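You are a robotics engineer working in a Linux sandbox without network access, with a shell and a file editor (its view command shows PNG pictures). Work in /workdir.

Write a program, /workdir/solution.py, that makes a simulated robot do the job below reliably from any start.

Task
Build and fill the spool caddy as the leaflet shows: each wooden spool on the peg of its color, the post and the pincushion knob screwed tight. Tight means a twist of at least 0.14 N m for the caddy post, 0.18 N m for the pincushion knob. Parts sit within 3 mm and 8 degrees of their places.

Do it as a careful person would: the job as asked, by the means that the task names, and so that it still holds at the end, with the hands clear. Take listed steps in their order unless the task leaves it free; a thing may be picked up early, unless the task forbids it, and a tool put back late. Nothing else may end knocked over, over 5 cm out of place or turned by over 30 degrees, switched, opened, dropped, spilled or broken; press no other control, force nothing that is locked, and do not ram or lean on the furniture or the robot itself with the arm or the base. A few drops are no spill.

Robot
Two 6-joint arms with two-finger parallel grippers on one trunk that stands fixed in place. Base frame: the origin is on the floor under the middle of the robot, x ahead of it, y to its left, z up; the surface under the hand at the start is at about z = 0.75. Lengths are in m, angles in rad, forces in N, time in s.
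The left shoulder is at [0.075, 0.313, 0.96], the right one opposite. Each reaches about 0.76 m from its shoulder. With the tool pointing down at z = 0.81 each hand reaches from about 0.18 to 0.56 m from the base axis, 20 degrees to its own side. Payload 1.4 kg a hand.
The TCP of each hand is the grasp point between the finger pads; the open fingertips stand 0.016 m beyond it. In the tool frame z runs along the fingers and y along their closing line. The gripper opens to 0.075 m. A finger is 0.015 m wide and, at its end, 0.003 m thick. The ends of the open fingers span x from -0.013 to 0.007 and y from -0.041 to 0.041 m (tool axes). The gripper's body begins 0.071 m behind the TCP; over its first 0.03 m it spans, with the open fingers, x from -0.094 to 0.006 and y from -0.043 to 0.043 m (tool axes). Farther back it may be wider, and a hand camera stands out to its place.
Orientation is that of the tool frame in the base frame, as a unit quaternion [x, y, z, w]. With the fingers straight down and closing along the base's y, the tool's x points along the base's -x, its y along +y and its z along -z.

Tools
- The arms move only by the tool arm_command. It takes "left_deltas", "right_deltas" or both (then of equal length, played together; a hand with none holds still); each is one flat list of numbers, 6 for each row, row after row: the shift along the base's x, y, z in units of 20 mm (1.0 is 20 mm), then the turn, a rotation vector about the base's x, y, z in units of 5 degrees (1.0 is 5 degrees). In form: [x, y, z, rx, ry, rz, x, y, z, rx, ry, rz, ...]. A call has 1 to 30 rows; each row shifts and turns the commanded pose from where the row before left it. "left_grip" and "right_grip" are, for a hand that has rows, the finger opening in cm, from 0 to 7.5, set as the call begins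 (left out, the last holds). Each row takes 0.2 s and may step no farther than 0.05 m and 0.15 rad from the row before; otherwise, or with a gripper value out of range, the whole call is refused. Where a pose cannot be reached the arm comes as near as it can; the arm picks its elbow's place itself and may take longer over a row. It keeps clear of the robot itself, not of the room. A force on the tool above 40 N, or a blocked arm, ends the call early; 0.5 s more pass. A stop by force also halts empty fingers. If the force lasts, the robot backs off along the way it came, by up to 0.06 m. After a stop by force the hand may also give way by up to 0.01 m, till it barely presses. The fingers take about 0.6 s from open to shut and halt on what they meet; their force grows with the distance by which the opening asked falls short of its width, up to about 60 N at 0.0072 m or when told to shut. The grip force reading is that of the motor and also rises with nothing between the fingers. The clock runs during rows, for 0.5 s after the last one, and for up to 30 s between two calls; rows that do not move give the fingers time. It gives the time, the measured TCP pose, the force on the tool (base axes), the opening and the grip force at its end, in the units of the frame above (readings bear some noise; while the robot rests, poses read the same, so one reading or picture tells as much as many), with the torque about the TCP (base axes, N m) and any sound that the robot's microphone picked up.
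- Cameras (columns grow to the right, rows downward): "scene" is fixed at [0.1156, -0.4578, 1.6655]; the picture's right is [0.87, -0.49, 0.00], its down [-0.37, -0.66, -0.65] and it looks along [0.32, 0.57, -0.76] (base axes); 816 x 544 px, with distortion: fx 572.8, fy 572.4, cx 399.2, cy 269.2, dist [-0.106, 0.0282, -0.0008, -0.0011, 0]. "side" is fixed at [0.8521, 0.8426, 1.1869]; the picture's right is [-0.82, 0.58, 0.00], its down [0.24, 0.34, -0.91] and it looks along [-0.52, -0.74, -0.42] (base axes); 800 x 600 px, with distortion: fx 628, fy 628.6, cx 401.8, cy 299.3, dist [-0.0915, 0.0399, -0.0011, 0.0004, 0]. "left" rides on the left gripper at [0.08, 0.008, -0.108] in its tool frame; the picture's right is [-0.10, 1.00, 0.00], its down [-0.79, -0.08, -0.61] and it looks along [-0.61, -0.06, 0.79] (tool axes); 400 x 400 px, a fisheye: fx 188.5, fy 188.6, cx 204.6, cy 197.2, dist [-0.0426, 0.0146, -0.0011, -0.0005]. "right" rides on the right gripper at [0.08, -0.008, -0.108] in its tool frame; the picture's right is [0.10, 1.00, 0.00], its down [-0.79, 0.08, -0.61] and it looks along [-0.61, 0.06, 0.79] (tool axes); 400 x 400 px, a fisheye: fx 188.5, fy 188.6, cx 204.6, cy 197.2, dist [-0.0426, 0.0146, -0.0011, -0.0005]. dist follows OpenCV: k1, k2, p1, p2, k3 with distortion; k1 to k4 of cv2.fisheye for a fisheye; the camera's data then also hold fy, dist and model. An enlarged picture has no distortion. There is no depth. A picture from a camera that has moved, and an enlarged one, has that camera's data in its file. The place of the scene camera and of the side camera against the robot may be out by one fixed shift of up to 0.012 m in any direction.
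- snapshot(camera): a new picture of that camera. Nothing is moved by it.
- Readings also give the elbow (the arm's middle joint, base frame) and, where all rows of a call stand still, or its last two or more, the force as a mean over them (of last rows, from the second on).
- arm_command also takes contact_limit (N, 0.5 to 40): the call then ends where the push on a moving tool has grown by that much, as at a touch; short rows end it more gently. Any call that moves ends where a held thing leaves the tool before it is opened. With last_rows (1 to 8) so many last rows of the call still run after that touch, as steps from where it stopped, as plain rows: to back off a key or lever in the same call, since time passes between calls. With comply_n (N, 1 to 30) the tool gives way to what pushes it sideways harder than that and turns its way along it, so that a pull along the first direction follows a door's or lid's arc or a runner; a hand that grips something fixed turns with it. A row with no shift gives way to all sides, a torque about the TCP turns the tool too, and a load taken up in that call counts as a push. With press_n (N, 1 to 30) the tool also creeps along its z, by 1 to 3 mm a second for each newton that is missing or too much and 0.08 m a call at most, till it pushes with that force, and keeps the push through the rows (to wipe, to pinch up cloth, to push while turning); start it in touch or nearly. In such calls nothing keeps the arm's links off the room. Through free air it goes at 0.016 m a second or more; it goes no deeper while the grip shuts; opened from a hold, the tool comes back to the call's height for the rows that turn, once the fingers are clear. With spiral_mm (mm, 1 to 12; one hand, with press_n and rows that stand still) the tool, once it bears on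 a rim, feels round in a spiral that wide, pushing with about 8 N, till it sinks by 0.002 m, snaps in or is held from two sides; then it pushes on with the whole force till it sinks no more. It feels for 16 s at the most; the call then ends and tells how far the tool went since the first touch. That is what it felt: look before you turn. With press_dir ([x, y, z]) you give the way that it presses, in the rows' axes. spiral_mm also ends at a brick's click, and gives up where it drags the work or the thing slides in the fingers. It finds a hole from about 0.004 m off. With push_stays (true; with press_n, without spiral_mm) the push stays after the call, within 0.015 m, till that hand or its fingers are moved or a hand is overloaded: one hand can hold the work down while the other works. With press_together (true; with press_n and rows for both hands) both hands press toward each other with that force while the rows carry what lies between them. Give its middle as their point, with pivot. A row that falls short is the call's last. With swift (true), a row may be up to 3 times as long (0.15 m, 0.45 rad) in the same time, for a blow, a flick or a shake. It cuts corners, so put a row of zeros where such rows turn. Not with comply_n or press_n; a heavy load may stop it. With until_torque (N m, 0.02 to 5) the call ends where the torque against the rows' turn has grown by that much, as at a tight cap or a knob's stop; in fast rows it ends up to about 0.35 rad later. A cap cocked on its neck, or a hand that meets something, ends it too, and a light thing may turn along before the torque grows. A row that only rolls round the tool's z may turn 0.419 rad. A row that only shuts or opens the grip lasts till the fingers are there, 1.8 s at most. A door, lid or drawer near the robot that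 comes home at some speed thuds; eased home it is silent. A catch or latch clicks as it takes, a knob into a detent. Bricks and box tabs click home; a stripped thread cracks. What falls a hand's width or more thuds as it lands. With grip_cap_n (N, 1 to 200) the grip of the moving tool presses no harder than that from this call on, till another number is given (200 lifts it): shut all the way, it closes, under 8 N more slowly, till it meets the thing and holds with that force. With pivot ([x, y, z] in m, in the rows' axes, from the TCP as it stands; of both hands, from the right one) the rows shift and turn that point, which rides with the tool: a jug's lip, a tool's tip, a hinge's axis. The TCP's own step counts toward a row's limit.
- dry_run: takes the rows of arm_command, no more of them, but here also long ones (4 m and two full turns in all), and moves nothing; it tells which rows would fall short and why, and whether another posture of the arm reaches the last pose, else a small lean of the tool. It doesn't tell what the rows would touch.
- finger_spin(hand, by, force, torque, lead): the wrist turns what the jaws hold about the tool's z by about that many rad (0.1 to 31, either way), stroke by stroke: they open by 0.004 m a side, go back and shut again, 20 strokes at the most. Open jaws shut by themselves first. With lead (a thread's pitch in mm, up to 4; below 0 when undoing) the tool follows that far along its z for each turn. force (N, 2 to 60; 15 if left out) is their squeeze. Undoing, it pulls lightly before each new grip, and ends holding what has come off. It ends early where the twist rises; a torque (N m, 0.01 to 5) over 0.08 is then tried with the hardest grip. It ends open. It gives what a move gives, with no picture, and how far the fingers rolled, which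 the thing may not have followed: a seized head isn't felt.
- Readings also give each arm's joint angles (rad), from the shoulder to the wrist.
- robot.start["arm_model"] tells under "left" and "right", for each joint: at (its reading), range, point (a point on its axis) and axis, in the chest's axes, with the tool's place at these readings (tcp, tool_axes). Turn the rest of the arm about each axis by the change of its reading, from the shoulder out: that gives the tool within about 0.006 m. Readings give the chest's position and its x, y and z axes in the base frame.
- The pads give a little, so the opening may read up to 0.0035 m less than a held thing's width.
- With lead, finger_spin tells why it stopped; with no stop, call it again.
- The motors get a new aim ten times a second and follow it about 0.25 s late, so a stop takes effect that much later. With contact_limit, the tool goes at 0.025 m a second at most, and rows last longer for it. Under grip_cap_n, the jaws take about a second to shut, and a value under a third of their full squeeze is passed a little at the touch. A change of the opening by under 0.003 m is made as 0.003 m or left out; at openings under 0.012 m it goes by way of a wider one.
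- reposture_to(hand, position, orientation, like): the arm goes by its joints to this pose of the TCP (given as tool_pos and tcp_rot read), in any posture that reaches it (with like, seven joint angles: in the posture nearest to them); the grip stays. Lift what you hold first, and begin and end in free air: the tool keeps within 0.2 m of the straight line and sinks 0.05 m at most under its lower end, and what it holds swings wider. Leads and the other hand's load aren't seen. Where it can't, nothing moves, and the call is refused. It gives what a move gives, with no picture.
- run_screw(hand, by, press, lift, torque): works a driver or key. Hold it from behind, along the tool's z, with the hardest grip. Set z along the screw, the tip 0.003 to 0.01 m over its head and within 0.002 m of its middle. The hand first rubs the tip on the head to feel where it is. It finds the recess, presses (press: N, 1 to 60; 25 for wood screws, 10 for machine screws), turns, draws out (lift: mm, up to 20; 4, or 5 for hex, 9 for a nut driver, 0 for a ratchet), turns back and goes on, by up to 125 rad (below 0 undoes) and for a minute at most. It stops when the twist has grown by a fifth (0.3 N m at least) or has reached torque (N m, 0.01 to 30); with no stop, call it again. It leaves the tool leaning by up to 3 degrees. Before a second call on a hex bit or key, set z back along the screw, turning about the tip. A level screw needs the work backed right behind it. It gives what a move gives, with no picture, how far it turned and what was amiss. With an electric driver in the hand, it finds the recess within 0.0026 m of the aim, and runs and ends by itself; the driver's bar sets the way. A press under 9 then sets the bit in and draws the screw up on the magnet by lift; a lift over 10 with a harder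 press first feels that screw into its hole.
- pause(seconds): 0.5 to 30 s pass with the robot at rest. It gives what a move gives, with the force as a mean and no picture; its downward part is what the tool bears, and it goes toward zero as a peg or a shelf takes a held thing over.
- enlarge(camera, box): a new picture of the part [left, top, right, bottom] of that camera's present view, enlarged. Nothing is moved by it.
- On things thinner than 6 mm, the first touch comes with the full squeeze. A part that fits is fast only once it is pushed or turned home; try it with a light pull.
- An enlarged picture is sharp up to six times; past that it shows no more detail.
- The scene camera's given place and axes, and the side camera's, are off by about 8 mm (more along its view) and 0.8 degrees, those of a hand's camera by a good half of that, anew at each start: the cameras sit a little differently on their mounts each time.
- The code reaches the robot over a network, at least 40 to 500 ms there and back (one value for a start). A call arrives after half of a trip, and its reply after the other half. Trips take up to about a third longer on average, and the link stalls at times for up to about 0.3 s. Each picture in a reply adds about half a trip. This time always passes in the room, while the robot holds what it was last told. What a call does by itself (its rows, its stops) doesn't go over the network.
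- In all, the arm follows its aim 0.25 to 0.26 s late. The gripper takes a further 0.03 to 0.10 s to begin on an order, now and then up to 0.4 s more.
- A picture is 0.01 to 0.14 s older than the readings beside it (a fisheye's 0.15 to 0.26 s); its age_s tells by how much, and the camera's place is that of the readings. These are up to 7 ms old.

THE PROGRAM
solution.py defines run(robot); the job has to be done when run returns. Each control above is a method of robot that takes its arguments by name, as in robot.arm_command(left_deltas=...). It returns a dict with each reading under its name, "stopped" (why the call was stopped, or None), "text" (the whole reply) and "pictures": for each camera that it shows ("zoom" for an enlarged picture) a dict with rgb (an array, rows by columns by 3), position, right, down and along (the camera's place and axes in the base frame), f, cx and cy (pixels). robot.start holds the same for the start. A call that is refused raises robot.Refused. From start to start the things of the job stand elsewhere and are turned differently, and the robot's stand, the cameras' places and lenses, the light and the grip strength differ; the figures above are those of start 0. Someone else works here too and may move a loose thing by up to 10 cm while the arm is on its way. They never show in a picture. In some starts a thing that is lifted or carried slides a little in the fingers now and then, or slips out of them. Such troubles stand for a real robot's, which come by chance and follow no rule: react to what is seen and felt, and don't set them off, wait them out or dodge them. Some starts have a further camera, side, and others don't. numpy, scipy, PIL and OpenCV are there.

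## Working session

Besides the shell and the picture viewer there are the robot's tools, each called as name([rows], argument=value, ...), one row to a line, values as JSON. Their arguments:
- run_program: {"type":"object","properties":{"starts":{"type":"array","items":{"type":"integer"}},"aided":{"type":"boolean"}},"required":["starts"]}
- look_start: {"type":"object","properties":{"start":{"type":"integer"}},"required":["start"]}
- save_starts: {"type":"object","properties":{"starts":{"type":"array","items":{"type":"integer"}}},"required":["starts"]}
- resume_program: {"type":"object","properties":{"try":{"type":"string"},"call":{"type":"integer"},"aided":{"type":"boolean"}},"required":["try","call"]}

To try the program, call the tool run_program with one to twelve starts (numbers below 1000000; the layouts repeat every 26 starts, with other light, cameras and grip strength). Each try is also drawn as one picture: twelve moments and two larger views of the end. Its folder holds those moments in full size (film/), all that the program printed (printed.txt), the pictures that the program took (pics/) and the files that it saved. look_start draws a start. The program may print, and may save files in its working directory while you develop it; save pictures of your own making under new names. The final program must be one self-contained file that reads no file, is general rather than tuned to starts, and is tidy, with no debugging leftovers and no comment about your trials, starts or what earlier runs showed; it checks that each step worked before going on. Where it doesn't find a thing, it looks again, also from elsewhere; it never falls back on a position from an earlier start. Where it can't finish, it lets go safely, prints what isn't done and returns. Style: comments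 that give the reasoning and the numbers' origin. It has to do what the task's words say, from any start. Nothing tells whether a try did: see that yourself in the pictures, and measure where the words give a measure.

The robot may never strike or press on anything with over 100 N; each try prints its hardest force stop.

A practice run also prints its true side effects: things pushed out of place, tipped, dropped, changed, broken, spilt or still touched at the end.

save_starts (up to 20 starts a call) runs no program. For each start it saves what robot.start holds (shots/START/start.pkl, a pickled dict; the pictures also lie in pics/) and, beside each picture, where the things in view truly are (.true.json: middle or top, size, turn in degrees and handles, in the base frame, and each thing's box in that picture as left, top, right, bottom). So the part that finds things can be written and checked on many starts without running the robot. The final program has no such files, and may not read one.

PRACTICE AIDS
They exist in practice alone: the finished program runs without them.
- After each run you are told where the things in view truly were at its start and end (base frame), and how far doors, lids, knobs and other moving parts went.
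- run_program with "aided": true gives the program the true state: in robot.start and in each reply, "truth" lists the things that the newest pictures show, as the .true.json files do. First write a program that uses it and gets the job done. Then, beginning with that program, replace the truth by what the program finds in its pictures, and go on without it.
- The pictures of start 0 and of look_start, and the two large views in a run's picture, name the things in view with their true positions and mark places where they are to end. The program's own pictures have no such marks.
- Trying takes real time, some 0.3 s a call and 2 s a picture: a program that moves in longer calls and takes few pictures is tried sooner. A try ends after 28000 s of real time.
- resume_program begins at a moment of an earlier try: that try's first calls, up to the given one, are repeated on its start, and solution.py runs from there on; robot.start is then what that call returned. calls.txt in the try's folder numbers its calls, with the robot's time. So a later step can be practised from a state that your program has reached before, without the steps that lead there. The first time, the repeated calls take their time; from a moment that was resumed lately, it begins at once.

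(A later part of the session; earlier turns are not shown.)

```bash
cd /workdir && cat src/60_planning.py
```

```text
# ---------------------------------------------------------------------------------------------
# Planning: many hand poses are tried in thought, and the least strained and cramped one is taken.
# Costs are in points: about 1 for a plain move, above 4 for an awkward one, inf for none.
# ---------------------------------------------------------------------------------------------

HOVER = 0.045       # the hand looks from this high above a grasp: the fingertips clear a spool's top
LET_GO = 0.009      # how much wider than a part the fingers open to leave it
HEADINGS = np.arange(0, 360, 10) * DEG

# How the hand may lean at a grip point, and the cost of each. For parts at the limit of its reach it
# lies flat and takes them short and high, with the very tips, so that its camera clears the table.
PLAIN, STRETCHED = np.arange(-45, 66, 5) * DEG, np.arange(50, 65, 2) * DEG
LEANS = np.r_[tool_facing(0, PLAIN), shift(-0.004, 0, 0.005) @ tool_facing(0, STRETCHED)] @ inverse(PAD)
LEAN_COSTS = np.r_[0 * PLAIN, 1.5 + 0 * STRETCHED]


@dataclass
class Grasp:
    arm: Arm
    tool: np.ndarray
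    held: np.ndarray        # the part's pose in the tool frame
    width: float
    opening: float
    cost: float

    @property
    def foot(self):
        """Where the held part's foot is now, going by the readings."""
        return (self.arm.tool @ self.held)[:3, 3]


@dataclass
class Step:
    """Carry a part to goal, which is a seat's pose or a free spot; or first turn the caddy clockwise by spin."""
    part: Thing
    grasp: Grasp
    goal: np.ndarray
    cost: float
    seat: Seat = None
    spin: float = 0.0


def ways_to_take(kind, T):
    """Families of grasps with level fingers: (tools, the part's poses once gripped, widths, costs, girth)."""
    shape, middle, tilt, leaning = kind.shape, kind.shape.middle(T), tilt_of(T), heading_of(T[:3, 2])
    heights, widths = np.array(kind.grips).T * MM
    girth, grips, leans = kind.girth * MM, np.arange(len(heights)), np.arange(len(LEANS))
    if tilt < 15 * DEG:
        grip, heading, lean = grid(grips, HEADINGS, leans)
        turned = shape.placed(middle, heading)
        yield (turned @ shift(z=heights[grip]) @ LEANS[lean], T if kind is TIER_KIND else turned,
               widths[grip], 0.15 * grip + LEAN_COSTS[lean], girth)
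        return
    flat = abs(tilt - np.pi / 2) < 12 * DEG
    grip, end, back, lean = grid(grips, [0, 1][:1 + kind.either_end], [0, np.pi], leans)
    lying = shape.placed(middle, leaning + np.pi * end, np.where(end, np.pi - tilt, tilt))
    points = (lying @ shift(z=heights[grip]))[:, :3, 3]
    # A part may be taken askew: it swings into line as the fingers close. One that leans on something may topple then.
    for skew in np.array([0, -15, 15, -30, 30, -45, 45]) * DEG:
        yield (pose(position=points) @ turn(2, leaning + back + skew) @ LEANS[lean], about(points, turn(2, skew)) @ lying, widths[grip],
               0.15 * grip + LEAN_COSTS[lean] + (3 if flat else 6) * abs(skew), girth / np.cos(skew) + min(shape.height, 0.03) * abs(np.tan(skew)))
    if flat and kind.either_end:
        # It may also be taken by its two ends.
        side, skew, lean = grid([-np.pi / 2, np.pi / 2], np.array([0, -15, 15]) * DEG, leans)
        yield (pose(position=middle + 0.002 * UP) @ turn(2, leaning + side + skew) @ LEANS[lean], about(middle, turn(2, skew)) @ T,
               shape.height + 0 * side, 0.5 + LEAN_COSTS[lean] + 3 * abs(skew), shape.height + 0.2 * girth)


class Planner:
    def __init__(self, world, arms):
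        self.world, self.arms = world, arms
        self.dice, self.whim = np.random.default_rng(0), 0.0        # after a failure, whim brings other grasps up
        self.barred = []        # tool poses at which a grasp has failed
        self.slack = 0.0        # the hand's balls are generous; where nothing else works they may overlap things by this much

    def solids(self, arm, *without):
        """The world's solids and the other hand, at home; the robot keeps its hands well apart."""
        other = next(other for other in self.arms if other is not arm)
        return self.world.solids(*without) + [(other.true(other.home) @ shift(-0.02, 0, -0.11), (0.13, 0.15))]

    def strain(self, arm, tools):
        """Cost of the postures. Near a joint's end or with a twisted wrist the arm is least exact."""
        costs = np.full(len(tools), np.inf)
        near = np.nonzero(arm.margin(joints_for(tools, arm.mount)) > -0.15)[0]
        q = arm.solve(tools[near])
        margin = np.minimum(arm.margin(q), arm.margin(arm.solve(shift(z=HOVER) @ tools[near])))
        costs[near] = np.where(margin > 0.02, 1.5 * np.clip(1 - margin / 0.25, 0, 1) ** 2 + np.abs(q[:, 4:]) @ [0.4, 0.15], np.inf)
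        return costs

    def cramp(self, tools, opening, solids, own=(), rises=(0, 0.012, 0.026, HOVER)):
        """Cost of coming straight down to these poses: each solid nearer than 9 mm counts; own only bar the way."""
        poses = (shift(z=np.array(rises))[:, None] @ tools).reshape(-1, 4, 4)
        gap = gaps(poses, hand_balls(opening), [*own, *solids], 9 * MM).reshape(len(rises), len(tools), -1).min(0)
        ground = np.array([len(half) == 3 and T[2, 2] > 0.99 for T, half in solids])
        costs = (1 - gap[:, len(own):] / (9 * MM)) ** 2 @ np.where(ground, 0.3, 2.5)
        gap[:, len(own):] += self.slack
        return np.where(gap.min(1) > 0.5 * MM, costs, np.inf)

    def blindness(self, arm, tools, points, solids):
        """Cost of the camera's view of these points: how many stretches of the sight line are barred."""
        eyes = (tools @ arm.camera)[:, :3, 3]
        line = eyes[:, None] + np.linspace(0.2, 0.85, 8)[:, None] * (points - eyes)[:, None]
        return 1.5 * np.any([distances(line, solid).min(1) < 2 * MM for solid in solids], 0)

    def grasps(self, part, T):
        """For each arm and each way that the part can sit in its hand, the best grasp at T."""
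        best = {}
        for arm in self.arms:
            solids, own = self.solids(arm, part), solids_of(part.kind, T)
            for tools, gripped, widths, liking, girth in ways_to_take(part.kind, T):
                helds, costs = inverse(tools) @ gripped, self.strain(arm, tools) + liking + self.whim * self.dice.random(len(tools))
                for failed in self.barred:
                    costs += 2.0 * ((length((tools - failed)[:, :3, 3]) < 0.02) & (length((tools - failed)[:, :3, 2]) < 25 * DEG))
                able = np.nonzero(costs < np.inf)[0]
                if not len(able):
                    continue
                costs[able] += 0.5 * self.blindness(arm, shift(z=HOVER) @ tools[able], part.kind.shape.middle(T), solids)
                # The hand comes down within 2 mm; less room than 7 mm a side is a last resort.
                for room, dislike in ((0.014, 0.0), (0.007, 1.5)):
                    opening = min(girth + room, WIDEST)
                    for i, cost in zip(able, costs[able] + dislike + self.cramp(tools[able], opening, solids, own)):
                        key = arm, np.round(helds[i] * 300).astype(int).tobytes()
                        if cost < (best[key].cost if key in best else np.inf):
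                            best[key] = Grasp(arm, tools[i], helds[i], widths[i], opening, cost)
        return list(best.values())

    def adjusted(self, part, grasp, before):
        """The grasp, planned for the part at before, moved along to where it now is; None if that will not do."""
        if part.T is None:
            return None
        arm, middle, axis = grasp.arm, part.kind.shape.middle(before), part.T[:3, 2]
        axis = -axis if part.kind.either_end and axis @ before[:3, 2] < 0 else axis
        swing = (wrap(yaw_of(part.T) - yaw_of(before), np.pi / 2) if part.kind is TIER_KIND
                 else heading_of(axis) - heading_of(before[:3, 2]) if tilt_of(before) > 15 * DEG else 0.0)
        tools = (pose(position=part.middle) @ turn(2, swing) @ pose(position=-middle) @ grasp.tool)[None]
        cost = self.strain(arm, tools) + self.cramp(tools, grasp.opening, self.solids(arm, part), solids_of(part.kind, part.T))
        alike = length(part.middle - middle) < 0.012 and axis @ before[:3, 2] > np.cos(10 * DEG)
        return replace(grasp, tool=tools[0], cost=0.0) if alike and cost[0] < grasp.cost + 1.5 else None

    def carrying(self, part, grasps, goal, seat=None, yaws=HEADINGS):
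        """The best step that sets the part down at goal, turned about the vertical by one of yaws; or None."""
        yaws = np.arange(4) * np.pi / 2 if seat and part.kind is TIER_KIND else np.array(yaws)
        goals, best = about(part.kind.shape.middle(goal), turn(2, yaws)) @ goal, None
        for arm in self.arms:
            own = [grasp for grasp in grasps if grasp.arm is arm]
            if not own:
                continue
            which, yaw = grid(np.arange(len(own)), np.arange(len(yaws)))
            tools = goals[yaw] @ inverse(np.array([grasp.held for grasp in own]))[which]
            costs = self.strain(arm, tools) + np.array([grasp.cost for grasp in own])[which] + self.whim * self.dice.random(len(tools))
            if seat:
                # At a pitch near 40 degrees the camera has the best view of part and peg.
                costs += 1.2 * np.abs(np.arctan2(-tools[:, 2, 0], -tools[:, 2, 2]) - 40 * DEG)
            solids, order = self.solids(arm, part), np.argsort(costs)
            for batch in np.array_split(order, len(order) // 100 + 1):
                batch = batch[costs[batch] < (best.cost if best else np.inf)]
                if not len(batch):
                    break
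                opening = max(own[k].width for k in which[batch]) + LET_GO
                totals = costs[batch] + self.cramp(tools[batch], opening, solids)
                if seat:
                    lift = (seat.peg + 0.004) * UP
                    totals += self.blindness(arm, pose(position=lift) @ tools[batch], goal[:3, 3] + lift, solids)
                if totals.min() < (best.cost if best else np.inf):
                    i = batch[totals.argmin()]
                    best = Step(part, own[which[i]], goals[yaw[i]], totals.min(), seat)
        return best

    def seating(self, part, grasps, limit):
        """The step that seats the part for less than limit, if need be after a turn of the caddy; or None."""
        world = self.world
        base, seats = world.base.T, world.free_seats(part)
        turnable = world.post.tight and length(seats[0].T[:2, 3]) > 0 and grasps
        for spin in np.arange(0, 360 if turnable else 1, 45) * DEG:
            world.follow(world.base, base @ turn(2, -spin))
            steps = [self.carrying(part, grasps, seat.pose, seat) for seat in seats]
            world.follow(world.base, base)
            step = min(filter(None, steps), key=lambda step: step.cost, default=None)
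            if step and step.cost < limit:
                step.spin = spin
                return step
        return None

    def spots(self, part, heading=0.0, tilt=0.0):
        """Poses at which a part turned like this can rest on flat, free ground, nearest to the base first."""
        world, shape = self.world, part.kind.shape
        points = np.stack(grid(np.arange(0.24, 0.7, 0.04), np.arange(-0.48, 0.6, 0.04), [TABLE]), -1)
        points = points[np.argsort(length(points - world.base.T[:3, 3]))]
        body = carry(shape.placed(np.zeros(3), heading, tilt), shape.rims)
        outlines = points[:, None] + body * [1, 1, 0] + 0.008 * unit(body * [1, 1, 0])
        ground = world.ground(outlines)
        room = np.min([distances(outlines + 0.024 * UP, solid).min(1) for solid in world.solids(part)[1:] if len(solid[1]) == 2 or solid[1][2] > 0.1], 0)
        # The base stands within 0.1 m of the middle of a table of 1.2 by 0.75 m that is square to the leaflet.
        local = (outlines - world.base.T[:3, 3]) @ world.leaflet[:3, :2]
        fit = (local[..., 0].min(1) > -0.33) & (np.abs(local[..., 1]).max(1) < 0.48) & (np.ptp(ground, axis=1) == 0) & (room > 0.022)
        points[:, 2] = ground[:, 0] - body[:, 2].min()
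        return shape.placed(points[fit], heading, tilt)

    def staging(self, part, grasps, goals, onward, yaws=HEADINGS):
        """The best step to one of the first few resting poses that will do, counting the cost that onward finds from there."""
        steps = filter(None, (self.carrying(part, grasps, goal, yaws=yaws) for goal in goals))
        rated = (replace(step, cost=step.cost + onward(step.goal)) for step in islice(steps, 30))
        return min(islice((step for step in rated if step.cost < np.inf), 5), key=lambda step: step.cost, default=None)

    def seating_cost(self, part, T, limit):
        step = self.seating(part, self.grasps(part, T), limit)
        return step.cost + step.spin if step else np.inf

    def fetching(self, part, grasps, limit):
        """For a part that lies beyond a grasp that stands it up: the step that lays it down better."""
        def onward(T):
            middle = part.kind.shape.middle(T)
            raising = self.carrying(part, self.grasps(part, T), shift(*middle[:2], self.world.ground(middle)))
            return min(self.seating_cost(part, T, limit), raising.cost + 3 if raising else np.inf)

        goals = np.concatenate([self.spots(part, heading, np.pi / 2) for heading in HEADINGS[::3]])
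        # Close to an arm the hand can lean back as well as forward. Chance mixes places and headings.
        away = np.min([length((goals[:, :3, 3] - arm.mount)[:, :2]) for arm in self.arms], 0)
        return self.staging(part, grasps, goals[np.argsort(away + 0.2 * self.dice.random(len(goals)))], onward, [0.0])

    def next_step(self, part, limit):
        """The next step toward the part's seat: straight there, or by way of a spot where it is taken anew."""
        grasps = self.grasps(part, part.T)
        for limit in (limit, 2 * limit, np.inf) if grasps else ():
            good = [grasp for grasp in grasps if grasp.cost < limit]
            step = (self.seating(part, good, limit)
                    or self.staging(part, good, self.spots(part), lambda T: self.seating_cost(part, T, limit))
                    or tilt_of(part.T) > 15 * DEG and self.fetching(part, good, limit))
            if step:
                return step
        return None

    def aside(self, part, grasps, clear_of):
        """The step that just sets the part down on a free spot away from clear_of, standing if it can; or None."""
        for tilt in 0.0, np.pi / 2:
            goals = self.spots(part, tilt=tilt)
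            step = self.staging(part, grasps, goals[length(goals[:, :3, 3] - clear_of) > 0.15], lambda T: 0.0)
            if step:
                return step
        return None

    def clearing(self, part):
        """The step that takes away a loose part which keeps the hand from this one; or None."""
        others = [(other, other.T) for other in self.world.loose(part.middle, 0.22) if other is not part]
        culprit = None
        for other, _ in others[:4]:
            other.T = None
            if self.next_step(part, 8):
                culprit = other
                break
        for other, T in others:
            other.T = T
        return culprit and self.aside(culprit, self.grasps(culprit, culprit.T), part.middle)

    def stands(self, arm, count):
        """Joint settings, as unlike as can be, from which the hand's camera sees the base; the nearest first."""
        middle = self.world.base.T[:3, 3] + 0.02 * UP
        heading, pitch, distance, high, wide = self.dice.uniform(
            [-100 * DEG, -30 * DEG, 0.26, 0.1, -0.3], [100 * DEG, 45 * DEG, 0.48, 0.5, 0.3], (4000, 5)).T
        cameras = tool_facing(heading_of(middle - arm.mount) + heading, pitch) @ arm.camera
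        sight = (cameras[:, :3, :3] @ unit(np.c_[wide, -high, np.ones_like(wide)])[..., None])[..., 0]
        q = arm.solve(pose(cameras[:, :3, :3], middle - distance[:, None] * sight) @ inverse(arm.camera))
        q = q[(arm.margin(q) > 0.05) & (np.abs(q[:, 4:]) < [0.9, 1.5]).all(1)]
        # An arm that is not yet calibrated may be 3 cm off, and parts that are not yet found may stand 12 cm tall.
        tools, solids = arm.true(q), self.solids(arm, self.world.base) + [(shift(z=TABLE), (2.0, 2.0, 0.085))]
        q = q[(gaps(tools, hand_balls(WIDEST), solids, 0.06).min(1) == 0.06) & (self.blindness(arm, tools, middle, solids[:-1]) == 0)]
        if len(q) < count:
            raise Trouble(f'the {arm.name} hand has no room to look round')
        chosen = [q[np.abs(q - q.mean(0)).sum(1).argmin()]]
        while len(chosen) < count:
            chosen.append(q[length((q[:, None] - chosen) * [2, 1.5, 1.5, 1, 1, 0.5]).min(1).argmax()])
        ordered = [arm.goal]
        while chosen:
            ordered.append(chosen.pop(int(np.abs(chosen - ordered[-1]).max(1).argmin())))
        return ordered[1:]

    def turning(self, part):
        """The best grasp for turning a seated part clockwise, and how far one stroke from it can go."""
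        kind, best = part.kind, (np.inf, None, 0.0)
        for arm in self.arms:
            for (height, width), pitch in ((grip, pitch) for grip in np.array(kind.grips) * MM for pitch in np.arange(30, 56, 5) * DEG):
                tools = pose(position=part.T[:3, 3] + height * UP) @ tool_facing(HEADINGS, pitch) @ inverse(PAD)
                costs = self.strain(arm, tools)
                able, opening = costs < np.inf, kind.girth * MM + 0.018
                if able.any():
                    costs[able] += self.cramp(tools[able], opening, self.solids(arm, part), solids_of(kind, part.T))
                for count in range(3, 12):
                    strokes = np.array([np.roll(costs, k) for k in range(count + 1)])
                    # Long strokes save time; the thickest grip passes on the most torque.
                    totals = strokes.max(0) + 22 / count - 200 * width
                    i = totals.argmin()
                    if totals[i] < best[0]:
                        best = totals[i], Grasp(arm, tools[i], inverse(tools[i]) @ part.T, width, opening, totals[i]), count * 10 * DEG
        if best[1] is None:
            raise Trouble(f'no hand can turn the {kind.name}')
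        return best[1:]

    def route(self, arm, T, load=None, floor=None):
        """Goals that take the hand, and its load (part, pose in the hand), up, across and down to T."""
        balls = np.r_[hand_balls(arm.opening), hand_balls(arm.grip)[:176]]
        solids = self.solids(arm, *load[:1]) if load else self.solids(arm)
        if load:
            balls = np.r_[balls, balls_of(load[0].kind, load[1])]
        if floor:
            solids.append((shift(z=floor - 0.5), (2.0, 2.0, 0.5)))
        ends, best = np.array([arm.true(arm.goal), T]), (np.inf, None)
        for rise, pull in zip(*grid([0, 0.03, 0.06, 0.1, 0.15, 0.22], [0, 0.06, 0.15])):
            if 4 * (rise + pull) > best[0]:
                continue
            # Both ends are raised above the lower one's level, and drawn in toward the shoulder.
            lifts = np.maximum(ends[:, 2, 3].min() + rise - ends[:, 2, 3], 0)
            tops = pose(position=lifts[:, None] * UP - pull * unit((ends[:, :3, 3] - arm.mount) * [1, 1, 0])) @ ends
            up, down = arm.line(tops[0], 0.12), arm.line(T, 0.12, tops[1])
            goals = np.r_[up, arm.sweep(arm.solve(tops[1]), up[-1]), down]
            if arm.margin(goals).min() < min(arm.margin(arm.goal), 0) - 0.03:
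                continue
            # The arm trails and cuts corners by up to 15 mm. Only at the very ends is it as exact as planned.
            poses = arm.true(np.linspace(np.r_[[arm.goal], goals[:-1]], goals, 3, axis=1)[:, 1:].reshape(-1, 6))
            wanted = np.minimum(0.6 * length(between(poses[:, None], ends) * np.repeat([1, 0.1], 3)).min(1) - 2 * MM, 0.025)
            short = np.maximum(wanted[:, None] - gaps(poses, balls, solids, 0.025), 0).max(0)
            cost = ((short / 0.012) ** 2).sum() + 4 * (rise + pull)
            if cost < best[0]:
                best = cost, goals, short.max()
        if best[1] is None or best[2] > 0.025:
            raise Trouble(f'the {arm.name} hand has no clear way')
        return best[1]
```

```bash
cd /workdir && cat src/65_lookout.py
```

```text
# ---------------------------------------------------------------------------------------------
# Keeping the world up to date: the first survey, searching, and checking on what is known.
# ---------------------------------------------------------------------------------------------

# The parts are laid out within 0.46 m of the base and may be moved by 0.1 m; what looks like one farther
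# off is other people's. The table within the arms' reach is searched in patches, each enlarged on its own.
SCATTER = 0.58
PATCHES, PATCH_HALF = np.stack(grid([0.33, 0.63], [0.0, -0.3, 0.3, -0.58, 0.58], [TABLE]), -1), 0.18


class Lookout:
    def __init__(self, rig, world, planner):
        self.rig, self.world, self.planner = rig, world, planner
        self.mirages = []       # (kind, place) of sightings at which the fingers found nothing

    def go(self, arm, q, load=None, grip=None, floor=None):
        """Brings the arm exactly to the joints q by a clear way."""
        arm.grip = arm.grip if grip is None else grip
        self.rig.arrive(arm, q, self.planner.route(arm, arm.true(q + LEAD_IN), load, floor), grip=grip)

    def park(self, *arms, floor=None):
        for arm in arms:
            if np.abs(arm.goal - arm.home).max() > 0.02:
                self.rig.move(arm, self.planner.route(arm, arm.true(arm.home), floor=floor))

    def screened(self, view, point):
        """The view with the leaflet masked, if that stands between the camera and this point."""
        leaflet = self.world.leaflet
        if leaflet is not None and carry(inverse(leaflet @ SHEET), np.array([view.eye, point]))[:, 2].prod() < 0:
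            view.cover(carry(leaflet, LEAFLET.outlines[0]))
        return view

    def look(self, name, points):
        return self.screened(self.rig.look(name, points), points.mean(0))

    def in_sight(self, name, points, others=()):
        """The share of these points that a camera would show, told without taking a picture."""
        view = self.screened(self.rig.masked(name, self.rig.lenses[name], points.mean(0)), points.mean(0))
        return (view.shows(view.project(points)) & ~in_front(view.eye, points, others)).mean()

    # The first survey.

    def survey(self):
        rig, world = self.rig, self.world
        for arm in rig.arms:
            rig.regain(arm)
        self.park(*rig.arms)
        self.spot_base()
        self.overview()
        rough = world.base.T
        sightings = [self.watch_base(arm) for arm in rig.arms]
        for name in rig.fixed:
            view, fit = self.sight_base(name)
            if fit and length(view.project(carry(fit.T, BASE.rims)) - view.project(carry(rough, BASE.rims))).mean() > 2 * MM * view.scale(rough[:3, 3]):
                raise Trouble('the base was moved while the arms took their bearings from it')
        world.base.T = on_table(calibrate(rig.arms, sightings, rough))
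        self.overview()
        self.search()

    def sight_base(self, name):
        base = self.world.base.T[:3, 3]
        view = self.look(name, ball(base, 0.125))
        return view, find_base(view, base, 0.07)

    def spot_base(self):
        """Finds the base roughly, anywhere on the table."""
        middle = np.array([0.5, 0.0, TABLE])
        for name in self.rig.cameras:
            self.world.base.T = ring_of_colours(self.rig.look(name, ball(middle, 0.42)), middle, 0.42, TABLE + 0.02)
            if self.world.base.T is not None:
                view, fit = self.sight_base(name)
                if fit:
                    self.world.base.T = on_table(lowered(fit.T, view.eye, fit.T[2, 3] - TABLE))
                    return
        raise Trouble('the caddy base is not to be seen')

    def overview(self):
        """Sets the cameras right by the base, and finds the leaflet and the boards."""
        world, base, views = self.world, self.world.base.T, []
        for name in self.rig.cameras:
            _, fit = self.sight_base(name)
            if fit:
                views.append(self.rig.look(name, ball(base[:3, 3] + 0.05 * UP, 0.42)))
                views[-1].T = base @ inverse(fit.T) @ views[-1].T
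                if name in self.rig.fixed:
                    self.rig.fixed[name] = views[-1].T
        world.leaflet = find_leaflet(views, base) if views else None
        if world.leaflet is None:
            raise Trouble('the leaflet, which the arms have to miss, is not to be made out')
        for view in views:
            view.cover(carry(world.leaflet, LEAFLET.outlines[0]))
        world.boards = find_boards(views, base)

    def watch_base(self, arm):
        """Sightings of the base from nine stands; on the way the camera is shown the fingers."""
        sightings, fingers = [], []
        for i, q in enumerate(self.planner.stands(arm, 9)):
            self.go(arm, q, grip={1: 0.06, 3: 0.02, 5: 0.04}.get(i, WIDEST), floor=TABLE + 0.115)
            if arm.grip < WIDEST:
                points = np.vstack([*both_fingers(FINGER + 0.004 * UP, arm.opening + 0.024), ball(0.017 * UP, 0.022)])
                view = View(self.rig.enlarge(arm.name, arm.camera_read, points), arm.camera_read)
                fingers.append((view, Outline(*both_fingers(FINGER, arm.opening))))
            view, fit = self.sight_base(arm.name)
            if fit:
                # Beyond the picture's own doubt the joints scatter by about half a millimetre.
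                spread = np.linalg.inv(fit.information) + np.linalg.inv(doubt(0.5 * MM, 0.002))
                sightings.append((arm.now, inverse(view.T) @ fit.T, np.linalg.cholesky(np.linalg.inv(spread)).T))
        self.park(arm, floor=TABLE + 0.115)
        if len(sightings) < 5:
            raise Trouble(f'the {arm.name} camera does not see the base')
        place_camera(arm, fingers)
        return sightings

    # Loose parts.

    def search(self, names=None, thorough=False):
        """Looks for all parts whose place is not known; a thorough search takes in the tops of base and tier."""
        world, doubtful = self.world, []
        patches = [(None, centre, PATCH_HALF) for centre in PATCHES]
        patches += [(host, host.T[:3, 3] + top * UP, host.kind.shape.radius)
                    for host, top in ((world.base, 0.02), (world.tier, 0.007)) if thorough and host.T is not None]
        for name in names or self.rig.cameras:
            kinds = dict.fromkeys(part.kind for part in world.parts if part.T is None)
            found = [sighting for patch in patches if kinds for sighting in self.scan(name, kinds, *patch)]
            tried = list(self.mirages)
            for _, kind, place, host in sorted(found, key=lambda sighting: -sighting[0]):
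                eye = self.rig.camera(name)[:3, 3]
                known = in_front(eye, lowered(pose(position=place), eye, 0.017)[None, :3, 3], world.shapes(host))[0]
                if world.missing(kind) and not known and not any(other is kind and length(spot - place) < 0.015 for other, spot in tried):
                    tried.append((kind, place))
                    view = self.look(name, ball(place, 1.4 * kind.shape.span + 0.02))
                    fit = recognise(view, kind, place, 0.012 + 0.4 * kind.shape.span, world.shapes())
                    if fit and fit.support > kind.support + SURE:
                        world.missing(kind).T = world.settled(kind, fit.T, view.eye)
                    elif fit:
                        doubtful.append((fit.support, kind, world.settled(kind, fit.T, view.eye)))
        # Weak fits count only where no camera has found anything better.
        for _, kind, T in sorted(doubtful, key=lambda sighting: -sighting[0]):
            if world.missing(kind) and not world.loose(kind.shape.middle(T), 0.015):
                world.missing(kind).T = T

    def scan(self, name, kinds, host, centre, half):
        """Sightings on one patch of the table, or of a host's top: (clearness, kind, place, host)."""
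        points = centre + half * np.stack(grid([-1, 0, 1], [-1, 0, 1], [0]), -1)
        if self.in_sight(name, points) < 0.2:
            return []
        view = self.look(name, points)
        # The leaflet's pictures would pass for parts; but real ones may lean on its lowest 5 cm.
        view.cover(carry(self.world.leaflet @ SHEET @ shift(x=0.025), SHEET_CORNERS * [5 / 6, 1, 1]))
        for thing in self.world.things(host):
            if thing.middle[2] > centre[2]:
                view.cover(carry(thing.T, thing.kind.shape.rims))
        return [(clearness, kind, place, host) for kind in kinds for clearness, place in sightings(view, kind, centre, half)
                if length(place - self.world.base.middle) < SCATTER]

    def hunt(self, part):
        """Searches till the part is found: from home, then from stands all round the base."""
        self.park(*self.rig.arms)
        for thorough in False, True:
            if part.T is None:
                self.search(thorough=thorough)
        for arm in self.rig.arms:
            for q in self.planner.stands(arm, 4) if part.T is None else ():
                if part.T is None:
                    self.go(arm, q, floor=TABLE + 0.115)
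                    self.search([arm.name], thorough=True)
            self.park(arm)
        if part.T is None:
            self.mirages.clear()
            raise Trouble(f'the {part.kind.name} is not to be found')

    def confirm(self, part, names):
        """Measures a part anew with the first of these cameras that shows it. False if it has gone."""
        kind, others, missed = part.kind, self.world.shapes(part), False
        for name in names:
            if self.in_sight(name, carry(part.T, kind.shape.rims), others) < 0.6:
                continue
            view = self.look(name, kind.shape.around(part.T, 0.025))
            fit = refit(view, kind, part.T, 0.006 if part.seat else 0.012, others)
            if not part.seat and not (fit and fit.support > kind.support + 0.15):
                fit = best_fit(fit, recognise(view, kind, part.middle, 0.025, others))
            if fit:
                # A camera that is far off does not improve on what is known, unless the part has moved.
                T = self.world.settled(kind, fit.T, view.eye)
                if not part.seat and (length(part.middle - view.eye) < 0.35 or length(kind.shape.middle(T) - part.middle) > 0.008):
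                    part.T = T
                return True
            missed = True
        return not missed

    def review(self, parts, names):
        """Checks on these loose parts, which someone may have moved, and looks for any that have gone."""
        gone = [part for part in parts if not self.confirm(part, names)]
        for part in gone:
            part.T = None
        if gone:
            self.search()

    # The caddy, and parts on their way to it.

    def locate_caddy(self, names, turned=0.0):
        """Measures the caddy anew; it may have been turned clockwise by up to so much, or moved by someone."""
        world, shape = self.world, self.world.caddy()
        for radius, yaws in (0.015, np.arange(12, -13 - turned / DEG, -4)), (0.13, np.arange(0, 360, 8)):
            for name in sorted(names, key=lambda name: radius > 0.1 and name not in self.rig.fixed):
                base = world.base.T
                if self.in_sight(name, carry(base, BASE.rims)) < 0.4:
                    continue
                view = self.look(name, np.r_[ball(base[:3, 3], 0.09 + radius), base[None, :3, 3] + shape.height * UP])
                for reach, turns in (radius, yaws), (0.012, np.arange(-6, 7, 3)):
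                    base, _ = max((slide(view, shape, base @ turn(2, yaw * DEG), reach) for yaw in turns), key=lambda trial: trial[1])
                    base = lowered(base, view.eye, base[2, 3] - TABLE)
                fit = Fit([(view, shape)], base, doubt(0.005, (0.012, 0.012, 0.05)))
                if fit.support > 0.4 and coloured(view, shape, fit.T, PEG_COLOURS[:-1]):
                    world.follow(world.base, fit.T)
                    return
        raise Trouble('the caddy is not to be made out')

    def in_hand(self, arm, part, held):
        """The pose in the tool frame of a part that should be at held."""
        T, others = arm.tool @ held, self.world.shapes(part)
        if arm.holding and in_front(self.rig.camera(arm.name)[:3, 3], carry(T, part.kind.shape.rims), others).mean() > 0.3:
            return held     # something is in the way, so the fingers' word has to do
        fit = arm.holding and refit_held(self.look(arm.name, part.kind.shape.around(T, 0.012)), part.kind, T, arm.tool, others)
        if not fit:
            raise Trouble(f'the {part.kind.name} is not to be seen in the hand')
        return inverse(arm.tool) @ fit.T

    def gauge(self, arm, part, seat, held=None):
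        """The part's pose measured against its host, and its pose in the hand if it is held; None if it is not there.

        Part and host are seen in the same pictures, so the arm's errors drop out. The hand's camera is
        weak on distance; cameras that look from other sides make up for that.
        """
        world, host, kind = self.world, seat.host, part.kind
        shape = TIER_WITH_STUD if host is world.tier else BASE_WITH_POST if world.post.tight else BASE
        others = world.shapes(part, host, world.post if world.post.tight else None)
        T = part.T if held is None else arm.tool @ held
        points = np.r_[kind.shape.around(T, 0.008), ball(seat.pose[:3, 3] + seat.peg * UP, 0.045), ball(host.T[:3, 3], 0.045)]
        view = self.look(arm.name, points)
        T = part.T if held is None else arm.tool @ held
        correction = register(view, shape, host.T, 0.012, others + [(kind.shape, T)])
        if correction is None:
            raise Trouble(f'the {host.kind.name} is not where it was')
        tool, around = correction @ arm.tool, others + [(shape, host.T)]
        fit = refit(view, kind, part.T, 4 * MM, around, HAND_SHADE) if held is None else refit_held(view, kind, tool @ held, tool, around)
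        if not fit:
            return None, None
        sights = [(view, kind.shape)]
        for name in self.rig.cameras_from(arm)[1:]:
            if self.in_sight(name, carry(fit.T, kind.shape.rims), others) > 0.3 and self.in_sight(name, carry(host.T, shape.rims)) > 0.3:
                view = self.look(name, np.r_[points, host.kind.shape.around(host.T, 0.0)])
                if register(view, shape, host.T, 0.008, others + [(kind.shape, fit.T)]) is not None:
                    sights.append((view, kind.shape))
        T = Fit(sights, fit.T, doubt(0.003, 0.06), around, reaches=(4, 3, 2, 2)).T
        relative = inverse(host.T) @ T
        world.follow(host, inverse(correction) @ host.T)
        return host.T @ relative, inverse(tool) @ T
```

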